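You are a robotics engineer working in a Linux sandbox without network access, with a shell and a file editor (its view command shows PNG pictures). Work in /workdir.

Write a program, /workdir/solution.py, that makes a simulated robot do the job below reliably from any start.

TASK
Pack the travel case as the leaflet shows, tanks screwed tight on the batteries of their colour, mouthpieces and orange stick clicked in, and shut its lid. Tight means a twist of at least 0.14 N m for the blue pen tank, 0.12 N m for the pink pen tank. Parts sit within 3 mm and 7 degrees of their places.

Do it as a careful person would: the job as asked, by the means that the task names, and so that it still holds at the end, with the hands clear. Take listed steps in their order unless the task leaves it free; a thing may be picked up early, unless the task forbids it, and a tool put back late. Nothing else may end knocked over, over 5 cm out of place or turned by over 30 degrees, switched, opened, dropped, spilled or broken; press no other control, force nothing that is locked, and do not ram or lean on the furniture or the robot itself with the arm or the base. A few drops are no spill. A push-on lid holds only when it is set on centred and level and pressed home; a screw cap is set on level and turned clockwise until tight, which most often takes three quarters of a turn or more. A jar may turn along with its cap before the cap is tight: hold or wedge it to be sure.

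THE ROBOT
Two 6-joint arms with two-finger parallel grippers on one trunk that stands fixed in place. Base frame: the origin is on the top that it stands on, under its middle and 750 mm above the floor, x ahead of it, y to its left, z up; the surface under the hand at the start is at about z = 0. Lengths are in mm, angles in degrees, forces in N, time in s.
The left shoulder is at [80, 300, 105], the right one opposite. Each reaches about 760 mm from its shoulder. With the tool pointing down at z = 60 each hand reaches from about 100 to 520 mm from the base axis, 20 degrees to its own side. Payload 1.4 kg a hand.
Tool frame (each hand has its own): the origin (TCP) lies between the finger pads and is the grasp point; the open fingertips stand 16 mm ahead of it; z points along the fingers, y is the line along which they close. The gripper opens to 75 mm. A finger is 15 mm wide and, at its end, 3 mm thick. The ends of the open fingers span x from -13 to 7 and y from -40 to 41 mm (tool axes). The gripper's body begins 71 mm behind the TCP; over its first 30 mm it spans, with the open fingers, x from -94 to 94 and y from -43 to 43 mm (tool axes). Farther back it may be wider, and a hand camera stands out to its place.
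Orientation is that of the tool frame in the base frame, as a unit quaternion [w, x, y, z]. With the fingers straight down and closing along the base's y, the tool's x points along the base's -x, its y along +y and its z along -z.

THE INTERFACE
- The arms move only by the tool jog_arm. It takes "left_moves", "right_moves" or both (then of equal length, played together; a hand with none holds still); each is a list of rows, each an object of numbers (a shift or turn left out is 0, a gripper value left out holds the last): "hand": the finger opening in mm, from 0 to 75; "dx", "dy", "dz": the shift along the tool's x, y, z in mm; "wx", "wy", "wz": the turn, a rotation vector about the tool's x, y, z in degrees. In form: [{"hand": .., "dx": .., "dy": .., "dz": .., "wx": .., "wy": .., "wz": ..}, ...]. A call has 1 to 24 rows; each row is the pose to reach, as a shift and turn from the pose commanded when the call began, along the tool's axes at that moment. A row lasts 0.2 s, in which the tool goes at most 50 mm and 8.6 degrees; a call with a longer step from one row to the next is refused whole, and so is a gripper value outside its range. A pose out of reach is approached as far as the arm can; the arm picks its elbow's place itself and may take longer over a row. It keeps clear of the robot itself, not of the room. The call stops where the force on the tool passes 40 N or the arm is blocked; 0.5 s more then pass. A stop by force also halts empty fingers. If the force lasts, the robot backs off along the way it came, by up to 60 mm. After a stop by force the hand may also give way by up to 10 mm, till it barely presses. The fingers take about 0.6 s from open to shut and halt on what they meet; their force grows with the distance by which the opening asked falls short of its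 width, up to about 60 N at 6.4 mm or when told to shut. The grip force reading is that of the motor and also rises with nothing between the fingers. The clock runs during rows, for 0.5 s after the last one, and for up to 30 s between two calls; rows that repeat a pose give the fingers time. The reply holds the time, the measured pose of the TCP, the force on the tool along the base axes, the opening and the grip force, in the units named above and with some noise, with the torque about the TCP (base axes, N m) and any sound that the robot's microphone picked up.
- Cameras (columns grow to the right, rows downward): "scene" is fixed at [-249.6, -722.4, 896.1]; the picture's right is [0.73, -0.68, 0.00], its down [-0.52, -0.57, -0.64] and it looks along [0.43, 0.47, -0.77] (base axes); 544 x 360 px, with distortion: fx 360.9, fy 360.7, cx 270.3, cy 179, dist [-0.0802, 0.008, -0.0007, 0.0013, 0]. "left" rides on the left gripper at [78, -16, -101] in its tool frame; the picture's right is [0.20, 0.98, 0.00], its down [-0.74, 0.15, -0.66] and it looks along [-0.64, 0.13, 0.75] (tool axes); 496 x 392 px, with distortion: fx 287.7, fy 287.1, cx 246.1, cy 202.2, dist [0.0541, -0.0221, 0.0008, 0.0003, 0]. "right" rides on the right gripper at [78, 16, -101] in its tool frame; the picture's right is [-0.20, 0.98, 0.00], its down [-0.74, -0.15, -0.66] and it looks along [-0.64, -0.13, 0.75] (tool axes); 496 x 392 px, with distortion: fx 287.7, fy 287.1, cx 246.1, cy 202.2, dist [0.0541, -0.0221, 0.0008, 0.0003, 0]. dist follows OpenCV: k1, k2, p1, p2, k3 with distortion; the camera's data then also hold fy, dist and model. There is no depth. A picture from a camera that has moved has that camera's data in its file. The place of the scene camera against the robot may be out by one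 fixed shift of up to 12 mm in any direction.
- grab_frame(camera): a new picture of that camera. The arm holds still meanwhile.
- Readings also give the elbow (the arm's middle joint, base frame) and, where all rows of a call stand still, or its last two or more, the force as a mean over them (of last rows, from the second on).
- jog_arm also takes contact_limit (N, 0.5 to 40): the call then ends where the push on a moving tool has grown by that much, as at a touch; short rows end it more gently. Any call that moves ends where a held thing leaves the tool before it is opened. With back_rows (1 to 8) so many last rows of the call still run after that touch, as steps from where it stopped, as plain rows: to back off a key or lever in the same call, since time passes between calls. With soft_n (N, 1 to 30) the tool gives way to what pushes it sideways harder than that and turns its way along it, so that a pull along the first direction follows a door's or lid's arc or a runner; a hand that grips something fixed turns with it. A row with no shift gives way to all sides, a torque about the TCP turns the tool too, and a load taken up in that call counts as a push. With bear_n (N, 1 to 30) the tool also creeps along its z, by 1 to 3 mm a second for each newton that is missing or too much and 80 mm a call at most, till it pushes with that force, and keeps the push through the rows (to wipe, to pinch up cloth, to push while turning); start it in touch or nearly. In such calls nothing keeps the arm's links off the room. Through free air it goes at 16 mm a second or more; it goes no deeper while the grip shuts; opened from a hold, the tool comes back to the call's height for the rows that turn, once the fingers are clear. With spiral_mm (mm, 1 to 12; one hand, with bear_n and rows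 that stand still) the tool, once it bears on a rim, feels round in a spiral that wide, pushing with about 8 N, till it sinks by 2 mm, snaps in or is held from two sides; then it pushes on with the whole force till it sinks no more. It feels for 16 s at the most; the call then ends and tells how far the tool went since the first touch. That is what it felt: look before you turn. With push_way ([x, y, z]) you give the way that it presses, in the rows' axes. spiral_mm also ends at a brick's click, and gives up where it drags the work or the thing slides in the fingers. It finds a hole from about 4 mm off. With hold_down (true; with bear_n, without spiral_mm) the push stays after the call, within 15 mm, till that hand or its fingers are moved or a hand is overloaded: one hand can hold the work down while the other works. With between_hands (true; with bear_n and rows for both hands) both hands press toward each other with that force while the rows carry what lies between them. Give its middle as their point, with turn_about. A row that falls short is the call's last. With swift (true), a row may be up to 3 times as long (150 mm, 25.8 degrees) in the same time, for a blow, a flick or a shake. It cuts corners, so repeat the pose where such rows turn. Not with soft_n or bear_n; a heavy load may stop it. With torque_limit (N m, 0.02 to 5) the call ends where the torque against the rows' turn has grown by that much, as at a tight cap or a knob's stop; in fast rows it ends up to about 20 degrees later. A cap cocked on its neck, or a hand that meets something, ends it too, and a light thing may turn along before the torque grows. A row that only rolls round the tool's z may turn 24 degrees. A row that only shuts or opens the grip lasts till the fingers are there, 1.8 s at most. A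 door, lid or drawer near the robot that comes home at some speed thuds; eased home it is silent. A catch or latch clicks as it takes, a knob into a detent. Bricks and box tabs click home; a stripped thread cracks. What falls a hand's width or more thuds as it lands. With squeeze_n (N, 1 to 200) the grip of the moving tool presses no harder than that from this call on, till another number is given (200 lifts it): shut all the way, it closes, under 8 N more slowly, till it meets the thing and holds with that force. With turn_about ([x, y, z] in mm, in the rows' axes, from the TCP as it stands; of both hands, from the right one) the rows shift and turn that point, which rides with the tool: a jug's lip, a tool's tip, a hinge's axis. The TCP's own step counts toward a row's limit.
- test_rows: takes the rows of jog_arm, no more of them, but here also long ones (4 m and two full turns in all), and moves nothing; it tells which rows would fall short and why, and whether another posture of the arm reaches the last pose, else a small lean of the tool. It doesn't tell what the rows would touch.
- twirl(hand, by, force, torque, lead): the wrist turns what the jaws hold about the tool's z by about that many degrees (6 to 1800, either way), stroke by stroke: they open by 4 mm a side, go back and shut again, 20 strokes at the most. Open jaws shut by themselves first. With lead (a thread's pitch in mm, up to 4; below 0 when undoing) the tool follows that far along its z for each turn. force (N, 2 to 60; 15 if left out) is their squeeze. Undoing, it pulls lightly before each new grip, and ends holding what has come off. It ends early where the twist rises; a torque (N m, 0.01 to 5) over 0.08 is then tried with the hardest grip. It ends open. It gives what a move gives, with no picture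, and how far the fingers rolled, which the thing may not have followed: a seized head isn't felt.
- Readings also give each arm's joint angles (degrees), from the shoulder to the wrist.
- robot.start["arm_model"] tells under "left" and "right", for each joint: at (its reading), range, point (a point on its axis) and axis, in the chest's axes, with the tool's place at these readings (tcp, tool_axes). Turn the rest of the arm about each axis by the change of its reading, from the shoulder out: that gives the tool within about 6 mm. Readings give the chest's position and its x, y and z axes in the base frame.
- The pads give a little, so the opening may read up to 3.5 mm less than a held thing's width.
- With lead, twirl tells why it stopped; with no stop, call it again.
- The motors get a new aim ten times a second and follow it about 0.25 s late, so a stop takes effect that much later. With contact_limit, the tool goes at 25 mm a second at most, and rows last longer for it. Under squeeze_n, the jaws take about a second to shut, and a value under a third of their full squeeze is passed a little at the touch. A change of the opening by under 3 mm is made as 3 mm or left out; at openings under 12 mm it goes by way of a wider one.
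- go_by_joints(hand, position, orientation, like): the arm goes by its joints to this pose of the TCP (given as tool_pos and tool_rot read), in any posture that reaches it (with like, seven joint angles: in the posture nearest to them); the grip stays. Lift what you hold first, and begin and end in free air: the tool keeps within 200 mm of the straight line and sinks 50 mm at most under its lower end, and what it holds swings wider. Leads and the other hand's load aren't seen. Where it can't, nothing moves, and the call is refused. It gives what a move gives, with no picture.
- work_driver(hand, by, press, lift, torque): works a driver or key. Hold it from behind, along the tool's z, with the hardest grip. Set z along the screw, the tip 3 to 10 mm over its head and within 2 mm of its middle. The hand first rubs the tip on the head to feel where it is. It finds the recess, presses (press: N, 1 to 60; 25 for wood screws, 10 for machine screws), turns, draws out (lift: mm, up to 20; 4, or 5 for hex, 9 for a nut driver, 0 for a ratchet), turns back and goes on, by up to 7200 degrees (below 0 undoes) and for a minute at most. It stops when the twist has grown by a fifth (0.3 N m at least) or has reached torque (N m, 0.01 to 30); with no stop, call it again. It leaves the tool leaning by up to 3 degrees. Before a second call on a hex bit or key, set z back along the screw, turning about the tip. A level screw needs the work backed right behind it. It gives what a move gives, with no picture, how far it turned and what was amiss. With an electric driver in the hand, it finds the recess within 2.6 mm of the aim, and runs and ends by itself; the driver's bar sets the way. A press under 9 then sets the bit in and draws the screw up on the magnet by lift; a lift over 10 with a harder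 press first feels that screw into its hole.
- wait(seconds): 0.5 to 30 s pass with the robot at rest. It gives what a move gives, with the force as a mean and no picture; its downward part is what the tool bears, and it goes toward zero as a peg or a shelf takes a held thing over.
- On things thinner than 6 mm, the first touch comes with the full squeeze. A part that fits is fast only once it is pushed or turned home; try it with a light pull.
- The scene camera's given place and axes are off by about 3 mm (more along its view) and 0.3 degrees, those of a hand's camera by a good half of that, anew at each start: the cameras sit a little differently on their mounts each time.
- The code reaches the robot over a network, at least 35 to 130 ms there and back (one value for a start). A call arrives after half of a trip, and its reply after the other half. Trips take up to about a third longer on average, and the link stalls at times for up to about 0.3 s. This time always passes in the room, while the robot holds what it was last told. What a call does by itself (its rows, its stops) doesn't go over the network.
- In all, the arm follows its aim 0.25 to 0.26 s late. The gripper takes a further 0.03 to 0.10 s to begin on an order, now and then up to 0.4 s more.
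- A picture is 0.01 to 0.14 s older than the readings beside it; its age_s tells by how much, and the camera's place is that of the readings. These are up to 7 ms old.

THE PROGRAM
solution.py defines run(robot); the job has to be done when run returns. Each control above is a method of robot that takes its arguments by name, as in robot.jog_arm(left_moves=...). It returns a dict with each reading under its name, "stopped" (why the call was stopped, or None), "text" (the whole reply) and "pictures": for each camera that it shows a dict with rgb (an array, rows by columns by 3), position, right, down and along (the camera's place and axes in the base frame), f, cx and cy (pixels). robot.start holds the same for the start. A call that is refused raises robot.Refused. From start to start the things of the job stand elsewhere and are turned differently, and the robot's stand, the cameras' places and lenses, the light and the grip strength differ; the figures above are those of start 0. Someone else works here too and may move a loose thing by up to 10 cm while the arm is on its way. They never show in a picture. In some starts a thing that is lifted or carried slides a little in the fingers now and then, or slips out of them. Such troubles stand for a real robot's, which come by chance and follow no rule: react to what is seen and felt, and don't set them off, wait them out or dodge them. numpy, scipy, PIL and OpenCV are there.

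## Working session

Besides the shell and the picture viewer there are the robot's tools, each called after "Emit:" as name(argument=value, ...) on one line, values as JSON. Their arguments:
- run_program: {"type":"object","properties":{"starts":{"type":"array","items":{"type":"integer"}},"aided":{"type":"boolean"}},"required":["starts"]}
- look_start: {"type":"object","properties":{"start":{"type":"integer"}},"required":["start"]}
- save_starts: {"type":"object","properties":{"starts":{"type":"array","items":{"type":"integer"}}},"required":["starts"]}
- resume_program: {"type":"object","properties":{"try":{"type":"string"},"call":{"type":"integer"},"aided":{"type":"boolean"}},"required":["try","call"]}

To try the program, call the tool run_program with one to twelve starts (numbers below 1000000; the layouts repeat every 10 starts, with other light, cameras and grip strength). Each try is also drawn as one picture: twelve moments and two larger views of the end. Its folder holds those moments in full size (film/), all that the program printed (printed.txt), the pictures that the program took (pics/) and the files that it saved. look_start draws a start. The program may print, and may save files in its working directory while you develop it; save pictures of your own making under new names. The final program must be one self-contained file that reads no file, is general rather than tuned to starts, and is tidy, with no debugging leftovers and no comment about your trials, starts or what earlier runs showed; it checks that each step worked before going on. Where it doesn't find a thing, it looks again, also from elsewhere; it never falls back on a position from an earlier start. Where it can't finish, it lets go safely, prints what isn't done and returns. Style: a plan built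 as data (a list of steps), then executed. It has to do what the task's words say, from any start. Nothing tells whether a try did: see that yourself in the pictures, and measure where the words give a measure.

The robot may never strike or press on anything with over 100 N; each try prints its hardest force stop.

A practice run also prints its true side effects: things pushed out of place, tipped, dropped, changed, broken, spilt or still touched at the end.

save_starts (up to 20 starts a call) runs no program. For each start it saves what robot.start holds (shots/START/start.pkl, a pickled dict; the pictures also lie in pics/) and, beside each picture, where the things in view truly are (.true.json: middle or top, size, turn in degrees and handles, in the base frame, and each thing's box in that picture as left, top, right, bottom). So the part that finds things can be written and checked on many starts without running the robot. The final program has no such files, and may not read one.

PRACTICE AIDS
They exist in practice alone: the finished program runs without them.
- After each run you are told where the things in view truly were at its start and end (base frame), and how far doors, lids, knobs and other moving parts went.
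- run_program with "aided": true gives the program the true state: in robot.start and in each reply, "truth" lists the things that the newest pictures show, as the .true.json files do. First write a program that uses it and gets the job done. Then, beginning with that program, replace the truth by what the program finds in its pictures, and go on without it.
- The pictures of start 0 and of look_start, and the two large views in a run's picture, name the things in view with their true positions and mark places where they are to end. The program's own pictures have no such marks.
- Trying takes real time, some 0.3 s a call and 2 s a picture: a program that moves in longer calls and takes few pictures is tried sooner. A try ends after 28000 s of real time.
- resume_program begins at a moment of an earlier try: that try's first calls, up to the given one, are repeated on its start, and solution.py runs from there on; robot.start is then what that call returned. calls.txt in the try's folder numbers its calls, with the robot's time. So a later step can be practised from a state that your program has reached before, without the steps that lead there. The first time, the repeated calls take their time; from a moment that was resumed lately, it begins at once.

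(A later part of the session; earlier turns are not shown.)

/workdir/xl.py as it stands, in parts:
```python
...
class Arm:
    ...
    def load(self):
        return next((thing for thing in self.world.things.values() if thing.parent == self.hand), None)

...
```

```bash
cd /workdir && cat src/g_world.py src/h_arm.py
```

```text
# ---------------------------------------------------------------- the world as the program knows it

LINK_BALLS = [(1, [(0, 0, 0)], 47), (1, [(0, 0, 44)], 43), (1, [(0, 0, z) for z in range(88, 221, 44)], 36), (1, [(0, 0, 264)], 42),
              (2, [(0, 0, 0), (-40, 0, 30)] + [(-60, 0, z) for z in range(65, 246, 45)], 38),
              (3, [(-15, 0, 35)], 36), (4, [(0, 0, 0), (-30, 0, 0), (-55, 0, 0), (0, 0, 40), (0, 0, 70)], 33),
              (6, [(x, y, -80) for x in (-70, -44, -18) for y in (-28, 0, 28)], 19)]
UPPER_LINK = Solid(np.vstack([apply(spin(X, 90), drum(-33, 33, 30, 30).corners), drum(200, UPPER_ARM, 30, 30).corners]))
POLE = Solid([(x + r * a, r * b, z) for x, z, r in ((0, 0, 50), (0, 60, 45), (-260, 700, 45)) for a in (-1, 1) for b in (-1, 1)])


def hand_balls(hand, opening):
    """Balls (x, y, z, radius) that fill the fingers and the camera, in the tool's frame."""
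    balls = [(85, -17 * SIDE[hand], -111, 20)] + [(x, -0.2 * x * SIDE[hand], -112, 12) for x in (5, 30, 55)]
    for z, back, radius in ((14.3, -5.8, 2), (9, -10, 2.3), (2, -16, 3), (-7, -23, 3.8), (-19, -33, 6), (-36, -45, 9.5), (-56, -66, 14)):
        for x in np.linspace(6 - radius, back, 2 + int(-back // 18)):
            balls += [(x, s * (opening / 2 + radius), z, radius) for s in (-1, 1)]
    return np.array(balls, float)


def filling(shape):
    """Balls that fill a part."""
    if isinstance(shape, Round):
        return np.array([(0, 0, z, max(r0, r1)) for z0, z1, r0, r1, _ in shape.sections
                         for z in np.linspace(z0, z1, 2 + int((z1 - z0) / 9))])
    return np.array([(x, 0, z, y) for hx, y, z0, z1, _, _ in shape.boxes for x in (y - hx, hx - y)
                     for z in np.linspace(z0, z1, 4)])


def apart(a, ra, b, rb):
    """The least distance between two sets of balls, for each row of their centres."""
    return (np.linalg.norm(a[:, :, None] - b[:, None], axis=3) - ra[:, None] - rb).min((1, 2))


class View:
    """A hand camera's picture, and the arm's joints and opening at that time."""

    def __init__(self, hand, pic, q, opening):
        self.hand, self.pic, self.q, self.opening = hand, pic, q, opening


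class World:
    def __init__(self, start):
        self.things = catalogue()
        self.bodies = [thing for thing in self.things.values() if thing.parent is None]
        self.belief = Belief(self.bodies)
        self.q, self.read, self.opening, self.force, self.torque, self.sounds = {}, {}, {}, {}, {}, []
        self.note(start)

    def note(self, reply):
        for hand in SIDE:
            w, x, y, z = reply[f"{hand}_tool_rot"]
            self.read[hand] = frame(reply[f"{hand}_tool_pos"], Rotation.from_quat([x, y, z, w]).as_matrix())
            q = inverse(hand, self.read[hand])
            if hand in self.q and np.abs(q - self.q[hand]).max() > 0.3:
                self.belief.stir(hand, q - self.q[hand])
            self.q[hand], self.opening[hand] = q, reply[f"{hand}_gripper_width"]
            self.force[hand], self.torque[hand] = vec(*reply[f"{hand}_force"]), vec(*reply[f"{hand}_wrist_torque"])
        if reply.get("heard"):
            self.sounds.append(str(reply["heard"]))

    def pose(self, thing):
        if isinstance(thing, str):
            return self.belief.tool(thing, self.q[thing])
        return self.belief.body(thing) if thing.parent is None else self.pose(thing.parent) @ thing.local

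    def family(self, thing):
        """A thing or a hand's load, with all that rides on it, as (thing, pose in the first one's frame)."""
        found = [] if isinstance(thing, str) else [(thing, np.eye(4))]
        for child in self.things.values():
            if child.parent == thing:
                found += [(rider, child.local @ T) for rider, T in self.family(child)]
        return found

    def solids(self, parents, without=()):
        return [solid.at(self.pose(parent) @ T) for parent in parents for thing, T in self.family(parent)
                if thing not in without for solid in thing.shape.solids]

    def balls(self, hand, q, opening, loaded=True):
        """Centres, for each row of joint readings, and radii of balls that fill an arm and its load."""
        L = self.belief.links(hand, np.atleast_2d(q))
        ends = [hand_balls(hand, opening)]
        for thing, T in self.family(hand) if loaded else []:
            ends.append(filling(thing.shape))
            ends[-1][:, :3] = apply(T, ends[-1][:, :3])
        ends = np.vstack(ends)
        centres = [apply(L[k], pts) for k, pts, _ in LINK_BALLS] + [apply(L[6], ends[:, :3])]
        return np.concatenate(centres, 1), np.concatenate([[r] * len(pts) for _, pts, r in LINK_BALLS] + [ends[:, 3]])

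    def robot_mask(self, pic, camera):
        """Where the arms stand in the scene camera's picture."""
        mask = np.zeros((pic.height, pic.width), np.float32)
        for hand in SIDE:
            centres, radii = self.balls(hand, self.q[hand], self.opening[hand])
            for p, r in zip(apply(inv(camera), centres[0]), radii):
                if p[2] > 50:
                    cv2.circle(mask, np.rint(pic.pixels(p)).astype(int).tolist(), int((r + 6) * pic.f[0] / p[2]), 1, -1)
        return mask

    def spots(self, body):
        return [(apply(T, p), colour) for thing, T in self.family(body) for p, colour in thing.shape.spots]

    # ------------------------------------------------------------ seeing

    def camera(self, view, x=None):
        return self.belief.tool(view.hand, view.q, x) @ self.belief.mount(view.hand, x)

    def hand_solids(self, view):
        return [solid.at(inv(self.belief.mount(view.hand))) for solid in finger_solids(view.opening) + [RAIL]]

    def hand_mask(self, view, loaded=True):
        mask = np.zeros((view.pic.height, view.pic.width), np.float32)
        load = [solid.at(inv(self.camera(view))) for solid in self.solids([view.hand]) if loaded]
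        for solid in self.hand_solids(view) + load:
            cv2.fillConvexPoly(mask, cv2.convexHull(np.rint(view.pic.pixels(solid.corners)).astype(np.int32)), 1)
        return cv2.dilate(mask, np.ones((13, 13), np.uint8))

    def outline(self, view, members):
        """A function that gives the edges of a group of things that the camera can see, for a pose of the group."""
        things = [thing for thing, _ in members]
        fingers, margin = self.hand_solids(view), 0.8 if view.opening < 11 else 2.0
        mate = OTHER[view.hand]
        others = self.solids(self.bodies + list(SIDE), things) + [solid.at(self.pose(mate)) for solid in finger_solids(self.opening[mate])]
        others.append(UPPER_LINK.at(self.belief.links(view.hand, view.q)[1]))
        others = [solid.at(inv(self.camera(view))) for solid in others]
        own = [[solid.at(T) for solid in thing.shape.solids] for thing, T in members]

        def visible(pose):
            eye, found = inv(pose)[:3, 3], []
            for i, (thing, T) in enumerate(members):
                E = moved(T, thing.shape.outline(apply(inv(T), eye)))
                E = E[view.pic.frames(apply(pose, E[:, :3]))]
                found.append(unhidden(E, eye, sum(own[:i] + own[i + 1:], []), 0.8))
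            E = unhidden(moved(pose, np.vstack(found)), np.zeros(3), others, 0.8)
            for solid in fingers:
                E = E[~solid.hides(1.6 * E[:, :3], np.zeros(3), margin)]
            return moved(inv(pose), E)
        return visible

    def fit_fingers(self, view):
        """Learn where the camera sits on the hand from the outline of the empty fingers."""
        def model(x):
            return inv(self.belief.mount(view.hand, x))
        start, _, S = self.belief.expect(model, [view.hand])
        E = finger_edges(view.opening, MOUNT[view.hand][:3, 3])
        E = E[view.pic.frames(apply(start, E[:, :3]))]
        fit = fit_pose(view.pic, lambda _: E, start, np.linalg.inv(S), reaches=(12, 9, 6, 4, 3, 2, 2))
        if fit.share > 0.6:
            self.belief.learn(model, [view.hand], fit)
        return fit

    def fit_body(self, view, body):
        """Fit a body, with all that stands on it, from where it is believed to be and from around there."""
        def model(x):
            return inv(self.camera(view, x)) @ self.belief.body(body, x)
        prior, _, S = self.belief.expect(model, [view.hand, body])
        visible = self.outline(view, [(thing, T) for thing, T in self.family(body) if thing.untouched])
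        fits = [fit_pose(view.pic, visible, prior, np.linalg.inv(S), prior, (5, 4, 3, 2, 2))]
        around = min(3 * math.sqrt(S[0, 0] + S[1, 1]), 35)
        if around > 5 and len(visible(prior)) > 10:
            for start in sweep(view.pic, self.hand_mask(view), visible(prior), prior, around, min(around / 5, 5)):
                fits.append(fit_pose(view.pic, visible, start, np.linalg.inv(S), prior, (8, 8, 6, 5, 4, 3, 2, 2)))
        fit = max(fits, key=lambda f: f.share * f.count)
        miss = twist_of(inv(prior) @ fit.pose)
        fit.surprise = math.sqrt(miss @ np.linalg.solve(S, miss))
        fit.take = lambda: self.belief.learn(model, [view.hand, body], fit)
        return fit

    def fit_offered(self, view, part):
        """Fit what the other hand holds, and so learn how the two hands stand to each other."""
        def model(x):
            return inv(self.camera(view, x)) @ self.belief.tool(part.parent, self.q[part.parent], x) @ part.local
        floor = np.diag(np.square([0.8, 0.8, 0.8, 0.7, 0.7, 0.7]))
        prior, _, S = self.belief.expect(model, list(SIDE), floor)
        visible = self.outline(view, self.family(part))
        plane = frame(apply(prior, 40 * Z))
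        starts = sweep(view.pic, self.hand_mask(view), moved(inv(plane) @ prior, visible(prior)), plane, 22, 2.5)
        fits = [fit_pose(view.pic, visible, start, np.linalg.inv(S), prior, (6, 6, 5, 4, 3, 2, 2))
                for start in [prior] + [start @ inv(plane) @ prior for start in starts]]
        fit = max(fits, key=lambda f: f.share * f.count)
        fit.miss = twist_of(inv(prior) @ fit.pose)
        fit.take = lambda: self.belief.learn(model, list(SIDE), fit, floor)
        return fit

    def fit_part(self, view, part, local, pivot, play, tries=((0,) * 6,), reaches=(6, 4, 3, 3, 2.5)):
        """Fit a part that sits at local on its parent, with some play (mm, degrees) in the frame pivot, from each try at it."""
        seat = inv(self.camera(view)) @ self.pose(part.parent) @ pivot
        visible = self.outline(view, [(thing, inv(pivot) @ local @ T) for thing, T in self.family(part)])
        fits = [fit_pose(view.pic, visible, seat @ twist(v), loose(*play), seat, reaches) for v in tries]
        for fit in fits:
            fit.miss = twist_of(inv(seat) @ fit.pose)
            fit.local = pivot @ twist(fit.miss) @ inv(pivot) @ local
        return max(fits, key=lambda f: f.share * f.count - np.sum(np.square(f.miss / play)))

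    def fit_slid(self, view, part):
        """Fit a held part anywhere in the plane between the fingers."""
        pivot = shift(z=10) @ spin(X, 90)
        plane = inv(self.camera(view)) @ self.pose(part.parent) @ pivot
        E = self.outline(view, [(thing, inv(pivot) @ part.local @ T) for thing, T in self.family(part)])(plane)
        starts = sweep(view.pic, self.hand_mask(view, False), E, plane, 9, 15, 5) if len(E) > 10 else [plane]
        return self.fit_part(view, part, part.local, pivot, (4, 4, 0.3, 0.7, 1, 8), [twist_of(inv(plane) @ T) for T in starts])

    # ------------------------------------------------------------ keeping clear

    def floor(self, pts):
        """Away from the things of the job the table's load is unknown, so the arms stay the higher the farther out."""
        away = np.full(pts.shape[:-1], np.inf)
        for body in self.bodies:
            local = apply(inv(self.pose(body)), pts)[..., :2]
            away = np.minimum(away, np.linalg.norm(np.maximum(np.abs(local) - body.shape.ground, 0), axis=-1))
        return np.clip(1.8 * (away - 75), 0, 245)

    def clearance(self, hand, opening, without=(), loaded=True, partner=True):
        """A function that gives, for rows of joint readings, the arm's least distance to anything."""
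        solids = self.solids(self.bodies, without) + [POLE]
        planes = np.vstack([solid.planes for solid in solids]).astype(np.float32)
        cuts = np.cumsum([0] + [len(solid.planes) for solid in solids[:-1]])
        other = OTHER[hand]
        mate, mate_radii = self.balls(other, self.q[other], self.opening[other])
        upper, outer = (sum(len(pts) for k, pts, _ in LINK_BALLS if k <= last) for last in (1, 3))
        foot = apply(shift(60, 300 * SIDE[hand]), [(0, y, z) for y, z in ((-65, -35), (65, -35), (0, 10), (0, 55))])

        def least(q):
            centres, radii = self.balls(hand, q, opening, loaded)
            free, r = centres[:, upper:].astype(np.float32), radii[upper:]
            gaps = np.maximum.reduceat(free @ planes[:, :3].T + planes[:, 3], cuts, axis=2).min(2)
            gaps = (np.minimum(gaps, free[..., 2] - self.floor(free)) - r).min(1)
            trunk = np.concatenate([centres[:, :upper], np.broadcast_to(foot, (len(centres), 4, 3))], 1)
            gaps = np.minimum(gaps, apart(centres[:, outer:], radii[outer:], trunk, np.r_[radii[:upper], [48] * 4]))
            return np.minimum(gaps, apart(centres, radii, mate, mate_radii) - 4) if partner else gaps
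        return least


def route(start, goal, clearance, margin):
    """Corner points of a free way between two sets of joint readings, or None."""
    ends = np.array([start, goal])
    allowed = clearance(ends) - 1.5

    def free(a, b):
        way = np.linspace(a, b, 2 + int(np.abs((b - a) * JOINT_REACH).sum() / 16))
        gone = np.linalg.norm((way[:, None] - ends) * JOINT_REACH, axis=2)
        need = np.minimum(margin, (allowed + 0.12 * gone).min(1))
        return all((clearance(way[k::4]) >= need[k::4]).all() for k in range(min(4, len(way))))

    def length(path):
        return np.linalg.norm(np.diff(path, axis=0) * JOINT_REACH, axis=1).sum()

    def branch(tree, k):
        return [] if k is None else branch(tree, tree[k][1]) + [tree[k][0]]

    if free(start, goal):
        return [start, goal]
    rng, trees, paths = np.random.default_rng(0), [[(start, None)], [(goal, None)]], []
    for attempt in range(1200):
        spread = 6 + min(attempt / 6, 45)
        q = start + (goal - start) * rng.uniform() if attempt % 3 else ends[rng.integers(2)]
        q = np.clip(q + rng.normal(size=6) * spread * vec(0.6, 1, 1, 1, 0.5, 1), JOINT_LOW + 4, JOINT_HIGH - 4)
        if clearance(q)[0] < margin / 2:
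            continue
        joined = []
        for tree in trees:
            k = int(np.argmin([length([node, q]) for node, _ in tree]))
            if free(tree[k][0], q):
                tree.append((q, k))
                joined.append(branch(tree, len(tree) - 1))
        if len(joined) == 2:
            paths.append(joined[0] + joined[1][-2::-1])
        if len(paths) >= 3:
            break
    for path in paths:
        k = 1
        while k < len(path) - 1:
            if free(path[k - 1], path[k + 1]):
                del path[k]
            else:
                k += 1
    return min(paths, key=length, default=None)


# ---------------------------------------------------------------- moving an arm

class Trouble(Exception):
    """A step didn't go as it should."""


DEAD_BAND = vec(0.21, 0.32, 0.29, 0.33, 0.29, 0.25)


def lead(step):
    """By how much the joints have to be told more than a step, to overcome their friction."""
    more = 0 * step
    for _ in range(8):
        more = DEAD_BAND * np.tanh((step + more) / 0.5)
    return more


class Arm:
    """One arm. Poses given to it are true poses of its tool in the base frame.

    The robot takes rows from its commanded pose, which it doesn't tell; aim is the estimate of that pose.
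    """

    def __init__(self, robot, world, hand):
        self.robot, self.world, self.hand = robot, world, hand
        self.forget_aim()

    @property
    def pose(self):
        return self.world.pose(self.hand)

    @property
    def q(self):
        return self.world.q[self.hand]

    @property
    def opening(self):
        return self.world.opening[self.hand]

    @property
    def load(self):
        return next((thing for thing in self.world.things.values() if thing.parent == self.hand), None)

    def joints(self, T):
        return self.world.belief.joints(self.hand, T)

    def reachable(self, T):
        """Joint readings for a pose; where the wrist can't bend that far, the tool leans outward a little."""
        axis = apply(spin(Z, self.heading(T[:3, 3])), -Y)
        for lean in np.arange(0, 6, 0.5):
            q = self.joints(frame(T[:3, 3], turn(lean * axis) @ T[:3, :3]))
            if joint_room(q) > 0.4:
                return q
        raise Trouble(f"the {self.hand} hand can't reach {np.round(T[:3, 3])}")

    def forget_aim(self):
        self.aim, self.aim_doubt = self.world.read[self.hand], 6.0

    def learn_aim(self, expected, travelled):
        """After a free move, put part of what the arm missed its mark by down to the estimate of the aim."""
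        doubt = self.aim_doubt + 0.05 + (travelled / 200) ** 2 * (1 + self.aim_doubt)
        gain = doubt / (doubt + 1)
        self.aim = self.aim @ twist(gain * twist_of(inv(forward(self.hand, expected)) @ self.world.read[self.hand]))
        self.aim_doubt = gain

    def play(self, aims, opening=None, **options):
        """Send commanded poses as rows; tells whether the robot took them all."""
        for k in range(0, len(aims), 24):
            rows = [dict(zip(("dx", "dy", "dz", "wx", "wy", "wz"), twist_of(inv(self.aim) @ T).round(4).tolist()))
                    for T in aims[k:k + 24]]
            if opening is not None:
                rows = [dict(row, hand=float(opening)) for row in rows]
            reply = self.robot.jog_arm(**{f"{self.hand}_moves": rows}, **options)
            self.world.note(reply)
            self.aim = aims[k:k + 24][-1]
            if reply["stopped"] or any("reach" in key for key in reply):
                self.forget_aim()
                if reply["stopped"] and (self.load or "held thing" not in reply["stopped"]):
                    raise Trouble(f"the {self.hand} arm {reply['stopped']}")
                return False
        return True

    def follow(self, poses, free=True):
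        """Go through poses, one a row; free says that nothing is expected to hold the arm back."""
        start, path = self.pose[:3, 3], np.array([self.reachable(T) for T in poses])
        aims = list(forward(self.hand, path + lead(path - np.vstack([[self.q] * 4, path])[:len(path)])))
        gap = twist_of(inv(self.aim) @ aims[0])
        more = int(max(np.linalg.norm(gap[:3]) / 45, np.linalg.norm(gap[3:]) / 8))
        if self.play([blend(self.aim, aims[0], (k + 1) / (more + 1)) for k in range(more)] + aims) and free:
            self.learn_aim(path[-1], np.linalg.norm(self.pose[:3, 3] - start))

    def slide(self, T, step=12.0, free=True):
        """Go straight to T."""
        here = self.pose
        way = twist_of(inv(here) @ T)
        count = max(1, math.ceil(np.linalg.norm(way[:3]) / step), math.ceil(np.linalg.norm(way[3:]) / 5))
        self.follow([blend(here, T, (k + 1) / count) for k in range(count)], free)

    def travel(self, T, opening=None):
        """Go to T by a way that is clear of everything."""
        self.travel_joints(self.reachable(T), opening)

    def travel_joints(self, goal, opening=None, margin=18.0):
        clearance = self.world.clearance(self.hand, max(self.opening, opening or 0))
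        path = route(self.q, goal, clearance, margin) if clearance(goal)[0] > -6 else None
        if path is None:
            trace("no way", self.q, goal, clearance(np.linspace(self.q, goal, 12)))
            raise Trouble(f"no free way for the {self.hand} hand")
        aims, start = [], self.pose[:3, 3]
        corners = [inverse(self.hand, self.aim)] + path[1:-1] + [goal + lead(goal - path[-2])]
        for a, b in zip(corners, corners[1:]):
            way = forward(self.hand, np.linspace(a, b, 41))
            steps = np.array([twist_of(inv(A) @ B) for A, B in zip(way, way[1:])])
            rows = 40 * max(np.linalg.norm(steps[:, :3], axis=1).max() / 38, np.linalg.norm(steps[:, 3:], axis=1).max() / 7.5)
            share = np.r_[0.4, np.ones(math.ceil(rows)), 0.5, 0.2].cumsum()
            aims += list(forward(self.hand, a + np.outer(share / share[-1], b - a)))
        if self.play(aims, opening):
            self.learn_aim(goal, np.linalg.norm(self.pose[:3, 3] - start))
        if np.linalg.norm((self.world.read[self.hand] - aims[-1])[:3, 3]) > 15:
            self.forget_aim()
            raise Trouble(f"the {self.hand} hand was held up on its way")

    def settle(self, T, tip=(0, 0, 0), across=0.5, along=1.0, tries=7):
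        """Go on till a point of the tool is where it is at T, within so much across the tool and along it."""
        for _ in range(tries):
            miss = apply(T, tip) - apply(self.pose, tip)
            lean = np.linalg.norm(twist_of(inv(self.pose) @ T)[3:])
            if np.linalg.norm(miss @ T[:3, :2]) < across and abs(miss @ T[:3, 2]) < along and lean < 1.0:
                break
            self.slide(T if lean > 0.6 else frame(miss) @ self.pose, 6)

    def bear(self, T, more):
        """Bear down harder by so many mm of command, and steer the tool back over T and to its attitude."""
        miss = (T - self.pose)[:3, 3] * vec(0.7, 0.7, 0) - more * Z
        lean = turn(0.7 * turn_of(T[:3, :3] @ self.pose[:3, :3].T))
        self.play([frame(self.aim[:3, 3] + miss, lean @ self.aim[:3, :3])])

    def ease(self):
        """Stop pushing on whatever the tool bears on."""
        for _ in range(2):
            self.slide(self.pose, free=False)

    def grip(self, opening, force=200.0):
        """Set the fingers; gives the opening that they come to."""
        self.play([self.aim], opening, squeeze_n=force)
        for _ in range(4):
            before = self.opening
            self.play([self.aim])
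            if abs(self.opening - before) < 0.3:
                break
        return self.opening

    def look(self):
        pic = Picture(self.robot.grab_frame(camera=self.hand)["pictures"][self.hand])
        return View(self.hand, pic, self.q, self.opening)

    def best(self, ways, opening, without=(), loaded=True, least=1.5, partner=False, checked=None):
        """Of (cost, poses) pairs, the poses that are all in reach and clear with the most room for the least cost, and their merit."""
        clearance, ranked = self.world.clearance(self.hand, opening, without, loaded, partner), []
        for cost, poses in ways:
            joints = [self.joints(T) for T in poses]
            room = min(joint_room(q) for q in joints)
            if room > 2:
                gaps = clearance(np.array(joints[:checked]))
                if gaps.min() > least:
                    ranked.append((np.minimum(gaps, 20).mean() + min(gaps.min(), 8) + 0.5 * min(room, 15) - cost, poses))
        return max(ranked, key=lambda entry: entry[0], default=(-math.inf, None))[::-1]

    def roll(self, T):
        """About how far the wrist is rolled with the tool pointing down at T."""
        return wrap(yaw_of(T) - self.heading(T[:3, 3]) - 180)

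    def heading(self, p):
        return math.degrees(math.atan2(p[1] - 300 * SIDE[self.hand], p[0] - 60))

    def distance(self, p):
        return math.hypot(p[0] - 60, p[1] - 300 * SIDE[self.hand])
```

```bash
cd /workdir && cat fake.py dry.sh mk.sh exp/e13.py src/x_bot.py tr.sh stats.py; cat src/d_things.py
```

```text
# dry run of solution.py: perfect arm; vision is stubbed with the truth
import re,pickle,sys,time,numpy as np
g={'__name__':'sol'}; exec(compile(open('solution.py').read(),'solution.py','exec'),g); globals().update({k:v for k,v in g.items() if not k.startswith('__')})
TR=pickle.load(open('truth.pkl','rb')); NM={'case':'case','pen parts holder':'stand','refill holder':'tray'}
class Fake:
    Refused=ValueError
    def __init__(s,i):
        s.start=pickle.load(open(f'shots/{i}/start.pkl','rb')); s.T={h:rdpose(s.start,h) for h in SIDE}; s.w={h:75. for h in SIDE}; s.t=0; s.n=0; s.p=0
    def reply(s):
        r={'heard':'snap','stopped':None,'text':'','clock':s.t}; s.n+=1
        for h in SIDE:
            x,y,z,w=Rotation.from_matrix(s.T[h][:3,:3]).as_quat()
            r.update({h+'_tool_pos':list(s.T[h][:3,3]),h+'_tool_rot':[w,x,y,z],h+'_gripper_width':s.w[h],h+'_force':[0,0,0],h+'_wrist_torque':[0,0,0],h+'_finger_force':0,h+'_joint angles':list(np.insert(inverse(h,s.T[h]),2,0))})
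        return r
    def jog_arm(s,**k):
        for h in SIDE:
            rows=k.get(h+'_moves',[]); T0=s.T[h]; assert len(rows)<=24
            for r in rows:
                T=T0@twist([r.get(a,0) for a in('dx','dy','dz','wx','wy','wz')]); d=twist_of(inv(s.T[h])@T)
                assert np.linalg.norm(d[:3])<=50 and (np.linalg.norm(d[3:])<=8.6 or np.linalg.norm(d[3:5])<.01 and abs(d[5])<=24),d
                assert joint_room(inverse(h,T))>-.5,(h,inverse(h,T)); s.T[h]=T; s.t+=.2
                if 'hand' in r: s.w[h]=max(r['hand'],getattr(s,'width',0)) if r['hand']<3 else r['hand']
        s.t+=.5; return s.reply()
    def wait(s,**k): return s.reply()
    twirl=wait
    def go_by_joints(s,hand,position,orientation):
        w,x,y,z=orientation; s.T[hand]=frame(position,Rotation.from_quat([x,y,z,w]).as_matrix()); return s.reply()
    def grab_frame(s,camera): s.p+=1; return {'pictures':s.start['pictures']}
class F:
    share=1;count=200;surprise=0
    def take(s): pass
LID=[112]
def fit_part(self,view,part,local,*a,**k):
    f=F(); f.local=local
    if part.name=='lid': f.share=float(np.allclose(local,Lid.hinged(LID[0])))
    return f
ll=Packer.lower_lid
def lower(s,a): ll(s,a); LID[0]=0
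Packer.lower_lid=lower
co=Hands.close_on
def close_on(s,arm,part,width,force): REC[0].r.width=width-1; co(s,arm,part,width,force)
Hands.close_on=close_on
Picture.dark_share=lambda *a:1.0
g['TIGHT']=-1; F.miss=np.zeros(6); World.fit_offered=lambda *a:F(); World.fit_fingers=lambda *a:F(); World.fit_body=lambda *a:F(); World.fit_part=fit_part
def once(c,step):
    try: step.action(c,*step.arguments); return True
    except Trouble as e: print('FAIL',e); g['print']=lambda *a:None
def layout(spec):
    "a start number, or A<offset>_<seed> / B<offset>_<seed>"
    if spec[0] not in 'AB': return int(spec),TR[int(spec)%10]
    off,seed=map(int,spec[1:].split('_')); u=np.random.default_rng(seed).uniform
    L={'stand':(u(150,190),u(38,48),u(-102,-78)),'case':(u(195,225),u(-245,-195),u(-98,-82)),'tray':(u(160,225),u(-505,-478),u(-110,-70))}
    return (0,{k:(x,y+off,a) for k,(x,y,a) in L.items()}) if spec[0]=='A' else (2,{k:(400-x,off-y,a+180) for k,(x,y,a) in L.items()})
for spec in sys.argv[1:]:
    i,L=layout(spec)
    if spec[0] in 'AB': Packer.carry_out=once; Packer.give_up=lambda c:None; print(*[[round(a) for a in v] for v in L.values()])
    Cell.scene_guesses=lambda self,shots,bodies:{b:[(1,*L[NM[b.name]])]*3 for b in bodies}
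    f=Fake(i); t=time.time(); del TRACE[:]; LID[0]=112; run(f); print(spec,'cpu %.0f'%(time.time()-t),[' '.join(l.split()[2:])[:-3] for l in TRACE if ' lean ' in l and abs(float(l.split()[-1])-15*('mouth' in l))>1],[l.split(' lid ')[1] for l in TRACE if re.search(r'^\d+ lid \d',l)])
#!/bin/bash
# dry.sh pattern starts... : dry runs in scratch folders
p=$1; shift
for i in "$@"; do (mkdir -p /tmp/f$i; cd /tmp/f$i; ln -sf /workdir/{solution.py,truth.pkl,shots} .; python3 /workdir/fake.py $i; grep "$p" trace.txt) > /tmp/f$i.out 2>&1 & 
[ $(jobs -r | wc -l) -ge 2 ] && wait -n; done; wait; for i in "$@"; do cat /tmp/f$i.out | cut -c1-250 | tr '\n' ';'; echo; done
#!/bin/bash
# mk.sh [exp file]: build xl.py (for analysis) and solution.py (experiment)
cat src/[a-w]_*.py src/x_bot.py > xl.py
[ -n "$1" ] && cat xl.py $1 > solution.py
true

RESUME=None
def experiment(robot):
    init,carry=Packer.__init__,Packer.carry_out; n=[-1]
    def __init__(c,robot):
        init(c,robot); robot.world=c.world
        if RESUME: load_state(c,RESUME[0])
    def carry_out(c,step):
        n[0]+=1
        if RESUME and n[0]<RESUME[1]: return True
        trace('=====',n[0],step.words); save_state(c,n[0]); return carry(c,step)
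    Packer.__init__,Packer.carry_out=__init__,carry_out
    try: plain_run(robot)
    finally: Packer.__init__,Packer.carry_out=init,carry

import pickle, time
np.set_printoptions(precision=2,suppress=True,linewidth=170)
def rdpose(r,h):
    q=r[h+'_tool_rot']; return frame(r[h+'_tool_pos'],Rotation.from_quat([q[1],q[2],q[3],q[0]]).as_matrix())
def rdq(r,h): return np.delete(np.array(r[h+'_joint angles']),2)
TRACE=[]; REC=[None]
def _fmt(a):
    if isinstance(a,(float,np.floating)): return '%.2f'%a
    if isinstance(a,(tuple,list,np.ndarray)): return '['+' '.join(_fmt(b) for b in a)+']'
    return str(a)
def trace(*a):
    TRACE.append('%d '%(len(REC[0].log) if REC[0] else 0)+' '.join(_fmt(b) for b in a))
def snapshot(w):
    return dict(x=w.belief.x.copy(),P=w.belief.P.astype(np.float32),q=dict(w.q),opening=dict(w.opening),
                things={n:(getattr(t.parent,'name',t.parent),None if t.local is None else t.local.copy(),t.seat,t.untouched) for n,t in w.things.items()})
class Rec:
    def __init__(s,robot): s.r=robot; s.start=robot.start; s.log=[]; s.world=None; s.Refused=getattr(robot,'Refused',ValueError); REC[0]=s
    def __getattr__(s,name):
        def f(**k):
            r=getattr(s.r,name)(**k)
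            s.log.append([name,k,r,snapshot(s.world) if name=='grab_frame' and s.world else None])
            odd=[(a,v) for a,v in r.items() if not a.startswith(('left_','right_','left j','right j','chest','clock','text','pictures','truth','taken','head pan','stop'+'s so','stopped in')) and v]
            if odd: trace('   !',name,odd)
            return r
        return f
    def save(s):
        pickle.dump(MOVES,open('moves.pkl','wb'))
        pickle.dump((s.start,s.log),open('log.pkl','wb')); open('trace.txt','w').write('\n'.join(TRACE)+'\n')
plain_run=run
def run(robot):
    rec=Rec(robot)
    try: experiment(rec)
    except Exception:
        import traceback; trace(traceback.format_exc()); print(' | '.join(l.strip() for l in TRACE[-1].split('\n') if l.strip().startswith('File')).replace('File "solution.py", ','')[-200:],TRACE[-1].strip().split('\n')[-1])
    finally: rec.save()

def save_state(c,tag):
    w=c.world; S=snapshot(w); S['P']=w.belief.P.copy(); S['aims']={h:(a.aim,a.aim_doubt) for h,a in c.arms.items()}
    pickle.dump(S,open(f'state_{tag}.pkl','wb'))
def load_state(c,path):
    S=pickle.load(open(path,'rb')); w=c.world; w.belief.x,w.belief.P=S['x'],S['P'].astype(float)
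    for n,(p,l,seat,u) in S['things'].items(): t=w.things[n]; t.parent,t.local,t.seat,t.untouched=w.things.get(p,p),l,seat,u
    for h,a in c.arms.items():
        if 'aims' in S: a.aim,a.aim_doubt=S['aims'][h]
    c.survey,survey=(lambda b:None),c.survey; c.look_round(); c.survey=survey

MOVES=[]
def _follow(self,poses,free=True,_f=Arm.follow,**o):
    q0=self.q; goal=self.reachable(poses[-1]); doubt=self.aim_doubt; r=_f(self,poses,free,**o)
    MOVES.append((len(REC[0].log),self.hand,len(poses),free,q0,goal,self.q,doubt)); return r
Arm.follow=_follow
#!/bin/bash
# tr.sh run [start] : filtered trace
cat runs/$(printf %03d $1)_start${2:-*}/trace.txt | grep -v "head pan\|sight\|guess\|fingers\|^ \|^Trace" | cut -c1-200
import sys,glob,re
for d in sorted(glob.glob(f'runs/{int(sys.argv[1]):03d}_*')):
    n=[];ev=[];step=None
    for l in open(d+'/trace.txt'):
        if '=====' in l: n.append(0); step=l.split('=====')[1].split()[0]
        elif ' ready' in l: n[-1]+=1
        elif ' ! ' in l or ' wide ' in l or ' again' in l: ev.append(f'{step}:'+re.sub(r'[\[\]]','',l.strip().replace('   ! ','').replace('jog_arm','').replace('heard ',''))[:70])
    ev=[e for e in ev if 'snap' not in e and 'head pan' not in e]
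    print(d[9:],n,'; '.join(ev)[:600])


# ---------------------------------------------------------------- the things of the job

# The way each colour leans from grey, in the logarithms of red, green and blue.
HUE = {"blue": vec(-.17, -.06, .23), "pink": vec(.24, -.21, -.03), "orange": vec(.44, -.01, -.43),
       "green": vec(-.27, .27, 0), "yellow": vec(.3, .18, -.48), "brown": vec(.2, -.02, -.18),
       "red": vec(.54, -.28, -.26), "brass": vec(.24, .07, -.31), "lining": vec(-.37, -.05, .42)}
# How the colour changes from a part to what lies behind it.
AWAY = {"blue": vec(1, .8, .3), "pink": vec(.2, 1, .6), "orange": vec(-.8, 0, 1), "green": vec(1, .2, .6),
        "yellow": vec(-.2, 0, 1), "brown": vec(.6, .9, 1), "red": vec(0, 1, 1), "brass": vec(-.3, .1, 1)}

FOAM_TOP = 22.0
RINGS = {"brown": 54, "green": 18, "yellow": -18, "red": -54}
RING_X = 88
COIL_HOLES = [(x, 58) for x in (-88, -56, -24, 8)]
BATTERY_SOCKETS = {"blue": (-70, 45), "pink": (-20, 45)}
PEN_SLOTS = {"pink": -23, "blue": -55}
LID_OPEN, LID_DEPTH = 112.0, 34.0


def on_axis(colour, *heights):
    return [(z * Z, colour) for z in heights]


def battery(colour):
    away, fade = AWAY[colour], 0.2 - unit(HUE[colour])
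    return Round([(0, 3.2, 6.8, 6.8, ANY), (3.2, 61.8, 6.75, 6.75, away), (61.8, 70, 6.9, 6.9, ANY), (70, 74, 3, 3, AWAY["brass"])],
                 on_axis(colour, 28, 46), lines=[(3.2, 6.9, -fade), (55.6, 6.9, away), (58, 6.9, -away), (61.8, 6.9, fade)])


def tank(colour):
    away, fade = AWAY[colour], 0.2 - unit(HUE[colour])
    return Round([(0, 8, 6.9, 6.9, ANY), (8, 36.7, 6.55, 6.55, away), (36.7, 45, 6.9, 6.9, ANY)],
                 on_axis(colour, 22), lines=[(8, 6.9, -fade), (36.7, 6.9, fade), (45, 6.9, ANY)], bore=2.95)


def refill(colour):
    away = AWAY[colour]
    return Round([(0, 3.3, 9.5, 9.5, ANY), (3.3, 24.3, 9.5, 9.5, away), (24.3, 26, 9.5, 9.5, None), (26, 30.5, 9.5, 7.2, None),
                  (30.5, 40, 7.2, 7.2, away), (40, 46, 3.5, 3.5, None)],
                 on_axis(colour, 12, 38), lines=[(3.3, 9.5, -away), (24.3, 9.5, away), (30.5, 7.2, -away)])


MOUTHPIECE = Round([(0, 6, 2.6, 2.6, LIGHTER), (6, 13, 4.6, 4, LIGHTER), (13, 20, 4, 4.3, LIGHTER)], on_axis("black", 13))
COIL = Round([(0, 24.3, 5.35, 5.35, ANY), (24.3, 26, 5.35, 3, None)], on_axis("brass", 18),
             lines=[(15.5, 5.35, vec(-.1, .3, 1)), (18, 5.35, vec(-.5, -.7, -1))])
CAR_PLUG = Round([(0, 3, 2.5, 2.5, None), (3, 10, 6, 9.4, LIGHTER), (10, 37.6, 9.4, 9.4, LIGHTER), (37.6, 49.4, 10.3, 10.3, ANY)],
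                 on_axis("black", 12, 30), lines=[(37.6, 10.3, LIGHTER)])
WALL_PLUG = Block([(7.5, 3, 0, 16, 0, None), (15, 11, 16, 46, 3, ANY)], [], slot=(6.2, 2.4))
STICK = Block([(5.9, 2.1, 0, 10, 0, ANY), (8.65, 4.7, 10, 37.8, 1.5, AWAY["orange"])], on_axis("orange", 16, 30))


class Holder:
    ground = 100, 75

    def __init__(self, top, sockets):
        self.top, self.spots = top, []
        self.solids = [box((-100, 100), (-75, 75), (0, top))]
        self.rim = np.vstack([rim_edges(oblong(0, 0, 100, 75), top, ANY, 3.5)]
                             + [round_edge((x, y, top), r, LIGHTER, round(3 * r)) for x, y, r in sockets])

    def outline(self, eye):
        return self.rim


class Case:
    ground = 112.5, 80

    def __init__(self):
        self.top = FOAM_TOP
        self.solids = [box((-112.5, 112.5), (-80, 80), (0, FOAM_TOP))]
        self.marks = np.vstack(
            [round_edge((RING_X, y, FOAM_TOP), 13.5, AWAY[c] - 0.3, 32) for c, y in RINGS.items()]
            + [round_edge((43, y, FOAM_TOP), 5, AWAY[c] - 0.3, 14) for c, y in PEN_SLOTS.items()]
            + [round_edge((x, y, FOAM_TOP), 6.05, LIGHTER, 20) for x, y in COIL_HOLES]
            + [rim_edges(oblong(0, 0, 109.3, 76.9), FOAM_TOP, -LIGHTER, 4.5)])
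        plug = [(-101, 9), (-84.6, 9), (-84.6, 15.5), (-53.3, 15.5), (-53.3, 9.75), (-21.4, 9.75)]
        pens = [(-68, -73), (-42, -73)]
        for y in sorted(PEN_SLOTS.values()):
            side = [(-42, 7.53), (16.5, 7.53), (16.5, 5.3), (30.7, 5.3)]
            pens += [(x, y - w) for x, w in side] + [(x, y + w) for x, w in side[::-1]]
        pens += [(-42, -5), (-68, -5)]
        for y in sorted(PEN_SLOTS.values())[::-1]:
            pens += [(-68, y + 7.53), (-101, y + 7.53), (-101, y - 7.53), (-68, y - 7.53)]
        pockets = oblong(25, 18, 26, 11), [(x, 18 - w) for x, w in plug] + [(x, 18 + w) for x, w in plug[::-1]], pens
        self.rims = np.vstack([rim_edges(p, FOAM_TOP, LIGHTER) for p in pockets])
        self.spots = ([(vec(RING_X, y + side, FOAM_TOP), c) for c, y in RINGS.items() for side in (-11.5, 11.5)]
                      + [(vec(x, y, FOAM_TOP), "foam") for x in (-95, -40, 25, 62) for y in (-70, -39, 0, 41, 68)]
                      + [(vec(x, y, 12), "black") for x in (-113, 113) for y in (-60, 0, 60)]
                      + [(vec(x, y, 12), "black") for x in (-80, 0, 80) for y in (-81, 84)]
                      + [(vec(x, y, 0), "white") for x in (-135, 135) for y in (-95, -30)])

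    def outline(self, eye):
        sight = eye - self.rims[:, :3]
        facing = np.sum(sight * self.rims[:, 6:9], 1) < -0.15 * np.linalg.norm(sight, axis=1)
        return np.vstack([self.marks, self.rims[facing]])


class Lid:
    """In its own frame the hinge is the x axis, and the shut lid lies toward -y."""
    solids = [box((-112.5, 112.5), (-161, 0), (0, LID_DEPTH))]
    face = [(x, y, LID_DEPTH - 4) for x in range(-100, 101, 20) for y in range(-150, 0, 20)]
    spots = [(vec(x, y, LID_DEPTH - 4), "lining") for x in (-75, 0, 75) for y in (-40, -125)]

    @staticmethod
    def hinged(angle):
        return shift(0, 81, FOAM_TOP) @ spin(X, -angle)

    @staticmethod
    def outline(eye):
        middle = shift(y=-80.5)
        return moved(middle, slab_outline(apply(inv(middle), eye), 112.5, 80.5, 0, LID_DEPTH, LIGHTER, 0.5, 5))


class Thing:
    """A shape, and where it is: on the table (no parent), on another thing, or in a hand (the hand's name).

    Its seat is where it belongs on its parent; local is where it was last seen there; a hunch is a place not yet borne out.
    """

    def __init__(self, name, shape, parent=None, local=None):
        self.name, self.shape, self.parent, self.local = name, shape, parent, local
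        self.seat, self.hunch, self.untouched = local, None, True

    def put(self, parent, local):
        self.parent, self.local, self.seat, self.hunch, self.untouched = parent, local, local, None, False


def catalogue():
    columns, case = (-69, -23, 23, 69), Thing("case", Case())
    stand = Thing("pen parts holder", Holder(20, [(x, y, r) for x in (-70, -20) for y, r in ((45, 7.6), (-2, 7.6), (-50, 3.6))]))
    tray = Thing("refill holder", Holder(14, [(x, y, r) for x in columns for y, r in ((48, 10.1), (-1, 6.1))]))
    things = [case, stand, tray, Thing("lid", Lid, case, Lid.hinged(LID_OPEN)),
              Thing("blue battery", battery("blue"), stand, shift(*BATTERY_SOCKETS["blue"], 4)),
              Thing("pink battery", battery("pink"), stand, shift(*BATTERY_SOCKETS["pink"], 4)),
              Thing("pink tank", tank("pink"), stand, shift(-70, -2, 8)),
              Thing("blue tank", tank("blue"), stand, shift(-20, -2, 8)),
              Thing("blue mouthpiece", MOUTHPIECE, stand, shift(-70, -50, 14)),
              Thing("pink mouthpiece", MOUTHPIECE, stand, shift(-20, -50, 14)),
              Thing("wall plug", WALL_PLUG, stand, shift(55, 35, 4)),
              Thing("stick", STICK, stand, shift(55, -40, 10)),
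              Thing("car plug", CAR_PLUG, tray, shift(-25.1, -50, 21) @ spin(Y, 90))]
    for i, (x, colour) in enumerate(zip(columns, ("green", "yellow", "brown", "red"))):
        things += [Thing(f"{colour} refill", refill(colour), tray, shift(x, 48, 4)),
                   Thing(f"coil {i + 1}", COIL, tray, shift(x, -1, 5))]
    things[3].untouched = False
    return {thing.name: thing for thing in things}
```

```bash
cd /workdir
cat src/a_kin.py | sed -n 1,160p | grep -n "^def \|^[A-Z_]* =\|^class" ; cat src/i_find.py; python3 -c "
import pickle;T=pickle.load(open('truth.pkl','rb'))
for k,v in (T.items() if isinstance(T,dict) else enumerate(T)): print(k,{n:[round(a) for a in p] for n,p in v.items()})"
```

```text
15:def vec(*a):
19:def unit(v):
23:def turn(w):
28:def turn_of(R):
33:def frame(p=(0, 0, 0), R=None):
41:def spin(axis, deg):
52:def shift(x=0.0, y=0.0, z=0.0):
56:def inv(T):
60:def apply(T, pts):
65:def twist(v):
69:def twist_of(T):
73:def blend(A, B, f):
77:def wrap(deg):
81:def yaw_of(T):
85:def pointing(p, yaw=0.0, pitch=0.0, roll=0.0):
92:SIDE = {"left": 1.0, "right": -1.0}
93:OTHER = {"left": "right", "right": "left"}
94:JOINT_REACH = vec(5, 6, 6, 4, 3, 2)
95:JOINT_LOW = vec(-148, -88, 2, -88, 2, -118)
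96:JOINT_HIGH = vec(173, 118, 175, 88, 178, 118)
98:HAND = vec(44.0, 0.0, 166.0)
99:MOUNT = {hand: shift(77.7, -16.1 * s, -100.7) @ spin(Z, 168.3 * s) @ spin(Y, 41.03) @ spin(Z, -90) for hand, s in SIDE.items()}
100:LINK_WEIGHTS = ((1, 13, (0, 0, 132)), (2, 10, (-50, 0, 120)), (3, 4.5, (-20, 0, 60)), (4, 4, (0, 0, 10)), (5, 7, (0, 0, 70)))
103:def links(hand, q):
119:def forward(hand, q):
123:def weight_torques(hand, q):
136:def inverse(hand, T):
158:def joint_room(q):


# ---------------------------------------------------------------- finding the case and the holders

class Cell:
    """The robot and what it knows of its table."""

    def __init__(self, robot):
        self.robot, self.world = robot, World(robot.start)
        self.things = self.world.things
        self.arms = {hand: Arm(robot, self.world, hand) for hand in SIDE}

    def nearest(self, p):
        return min(self.arms.values(), key=lambda arm: arm.distance(p))

    def lift_blind(self, arm):
        """Rise and draw in from where the hand stands, over whatever may be on the table."""
        here = arm.pose[:3, 3]
        heading = arm.heading(here)
        inward = min(0.0, 300 - arm.distance(here)) * vec(math.cos(math.radians(heading)), math.sin(math.radians(heading)), 0)
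        for share, z, pitch in ((0, 175, 10), (0.5, 240, 25), (1, 320, 45)):
            T = pointing((here + share * inward) * vec(1, 1, 0) + max(z, here[2]) * Z, heading, pitch)
            if joint_room(arm.joints(T)) > 0:
                arm.slide(T, 30)

    def swing(self, arm, heading):
        """Turn a raised arm so far toward its own side."""
        goal = np.r_[-heading, arm.q[1:]]
        way = np.linspace(inverse(arm.hand, arm.aim), goal, 2 + int(abs(goal[0] - arm.q[0]) / 5))
        arm.play(list(forward(arm.hand, way[1:])))

    def scene_guesses(self, shots, bodies):
        """Likely places of each body, from scene pictures patched together where the arms hide them."""
        rgb = np.array([data["rgb"] for data, _ in shots], np.float32)
        free = np.array([cv2.distanceTransform((mask == 0).astype(np.uint8), cv2.DIST_L2, 3) for _, mask in shots])
        levels = np.median(rgb[:, free.min(0) > 0], 1)
        rgb *= (levels[0] / levels)[:, None, None]
        pic = Picture(dict(shots[0][0], rgb=np.take_along_axis(rgb, np.minimum(free, 40).argmax(0)[None, ..., None], 0)[0]))
        hidden = (free.max(0) == 0).astype(np.float32)
        return {body: search(pic, pic.pose, hidden, self.world.spots(body), (230, 0), (300, 800)) for body in bodies}

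    def scene_shot(self):
        data = self.robot.grab_frame(camera="scene")["pictures"]["scene"]
        pic = Picture(data)
        return data, self.world.robot_mask(pic, pic.pose)

    def overlook(self, arm, T, half, distance, margin, roll=None, lowest=0):
        """Take a picture of a level patch (pose T, half sizes) from about that distance, keeping a margin to everything."""
        rng, belief = np.random.default_rng(0), self.world.belief
        q = rng.uniform((-50, -55, 60, 20, 50, -105), (50, 60, 160, 84, 130, 105), (30000, 6))
        q[:, 0] -= SIDE[arm.hand] * arm.heading(T[:3, 3])
        q = q[(np.abs(q[:, 1:4].sum(1) - 155) < 40) & (q[:, 0] > -130) & (q[:, 0] < 150)]
        q = q[belief.tool(arm.hand, q)[:, 2, 3] > lowest]
        cameras = belief.tool(arm.hand, q) @ belief.mount(arm.hand)
        patch = apply(T, [(a * half[0], b * half[1], 20) for a in (-1, -0.35, 0.35, 1) for b in (-1, -0.35, 0.35, 1)])
        sights = patch - cameras[:, None, :3, 3]
        far = np.linalg.norm(sights, axis=2)
        u, v, w = np.moveaxis(sights @ cameras[:, :3, :3], 2, 0)
        shown = (np.abs(u) < 0.75 * w) & (v > -0.62 * w) & (v < (-0.15 + 0.35 * (np.abs(u) < 0.25 * w)) * w)
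        merit = shown.mean(1) - 0.8 * np.abs(np.log(far.mean(1) / distance)) - 0.8 * (sights[..., 2] / far).mean(1)
        if roll is not None:
            merit -= np.abs(q[:, 5] - roll) / 120 + np.abs(q[:, 1:4].sum(1) - 180) / 80 + np.abs(q[:, 4] - 90) / 150
        q = q[np.argsort(-merit)[:400]]
        opening = arm.opening if arm.load else 75
        q = q[self.world.clearance(arm.hand, opening)(q) > margin]
        if not len(q):
            raise Trouble(f"the {arm.hand} camera can't get over {np.round(T[:3, 3])}")
        arm.travel_joints(q[0], opening if opening == 75 else None, margin)
        return arm.look()

    def sight(self, view, body, span=130):
        """Pin a body down in a picture: where it is believed to be, or else anywhere near; tells whether it worked."""
        world, belief = self.world, self.world.belief
        fit = world.fit_body(view, body)
        if not (fit.share > 0.42 and fit.count > 15 and fit.surprise < 6):
            before = belief.x.copy(), belief.P.copy()
            guesses = search(view.pic, world.camera(view), world.hand_mask(view), world.spots(body), belief.of(body), (span, span))
            fits = {}
            for _, *place in guesses:
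                belief.put(body, place, 20, 6)
                fits[tuple(place)] = world.fit_body(view, body)
            place, fit = max(fits.items(), key=lambda entry: entry[1].share * entry[1].count)
            belief.put(body, place, 20, 6)
            trace("wide", body.name, fit.share, fit.count, fit.surprise)
            if not (fit.share > 0.42 and fit.count > 60 and fit.surprise < 6):
                belief.x, belief.P = before
                return False
        fit.take()
        trace("sight", body.name, fit.share, fit.count, fit.surprise, belief.of(body))
        return True

    def see(self, arm, body):
        """Look at a body that should be in view, and not far from where it was."""
        view, before = arm.look(), self.world.pose(body)
        if not self.sight(view, body) or np.linalg.norm(twist_of(inv(before) @ self.world.pose(body))) > 12:
            raise Trouble(f"the {body.name} isn't where it was")
        return view

    def inspect(self, arm, body, distance=300, margin=50, roll=None, lowest=0):
        """Look at a body from above; tells whether it was found."""
        view = self.overlook(arm, self.world.pose(body), (90, 65), distance, margin, roll, lowest)
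        if arm.load is None:
            self.world.fit_fingers(view)
        return self.sight(view, body)

    def survey(self, bodies):
        """Find bodies with the scene camera, then go round them with each hand that can reach them."""
        world, shots = self.world, [self.scene_shot()]
        for arm in self.arms.values():
            self.lift_blind(arm)
            self.swing(arm, 45)
        for heading in (80, 45, -5):
            self.swing(self.nearest(shots[0][0]["position"]), heading)
            shots.append(self.scene_shot())
        guesses = self.scene_guesses(shots, bodies)
        for body in bodies:
            trace("guess", body.name, guesses[body][0], guesses[body][1][0])
            world.belief.put(body, guesses[body][0][1:], 12, 3)
        for body in bodies:
            for place in [guess[1:] for guess in guesses[body]] + [(220, y, 0) for y in range(-500, 501, 200)]:
                world.belief.put(body, place, 12, 3)
                first = self.nearest(place)
                if self.inspect(first, body, lowest=200):
                    break
                self.park(first)
            else:
                raise Trouble(f"the {body.name} wasn't found")
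            for arm in (first, self.arms[OTHER[first.hand]]):
                if arm is first or (arm.distance(world.pose(body)[:3, 3]) < 480 and self.inspect(arm, body)):
                    self.inspect(arm, body, 220, 35, 60)
                    self.inspect(arm, body, 220, 25, -60)
                self.park(arm)

    def look_again(self):
        """Look whether each body that still matters is where it was; gives those that weren't seen."""
        missing = []
        for body in filter(self.world.spots, self.world.bodies):
            arm = self.nearest(self.world.pose(body)[:3, 3])
            if not (self.inspect(arm, body, lowest=200) and self.inspect(arm, body, 220, 35, 60)):
                missing.append(body)
            self.park(arm)
        return missing

    def park(self, arm):
        heading = 15 * SIDE[arm.hand]
        T = pointing(vec(60, 300 * SIDE[arm.hand], 290) + apply(spin(Z, heading), 210 * X), heading, 40)
        if np.linalg.norm((T - arm.pose)[:3, 3]) > 20:
            arm.travel(T)
0 {'case': [213, -240, -87], 'stand': [159, 40, 268], 'tray': [182, -490, -88]}
1 {'case': [216, -208, -93], 'stand': [170, 40, -90], 'tray': [166, -490, -109]}
2 {'case': [195, 41, 97], 'stand': [218, -241, 96], 'tray': [229, 292, 85]}
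3 {'case': [201, -232, -89], 'stand': [174, 41, -100], 'tray': [214, -500, 270]}
4 {'case': [219, -231, -90], 'stand': [182, 45, -84], 'tray': [182, -481, 264]}
5 {'case': [216, -238, -97], 'stand': [154, 41, 269], 'tray': [215, -484, -89]}
6 {'case': [211, -202, -83], 'stand': [170, 40, -90], 'tray': [201, -484, -100]}
7 {'case': [201, -70, 86], 'stand': [230, -346, 88], 'tray': [222, 194, 93]}
8 {'case': [216, -203, -97], 'stand': [161, 45, 265], 'tray': [213, -485, 270]}
9 {'case': [212, -239, -93], 'stand': [176, 46, 273], 'tray': [178, -503, -82]}
```

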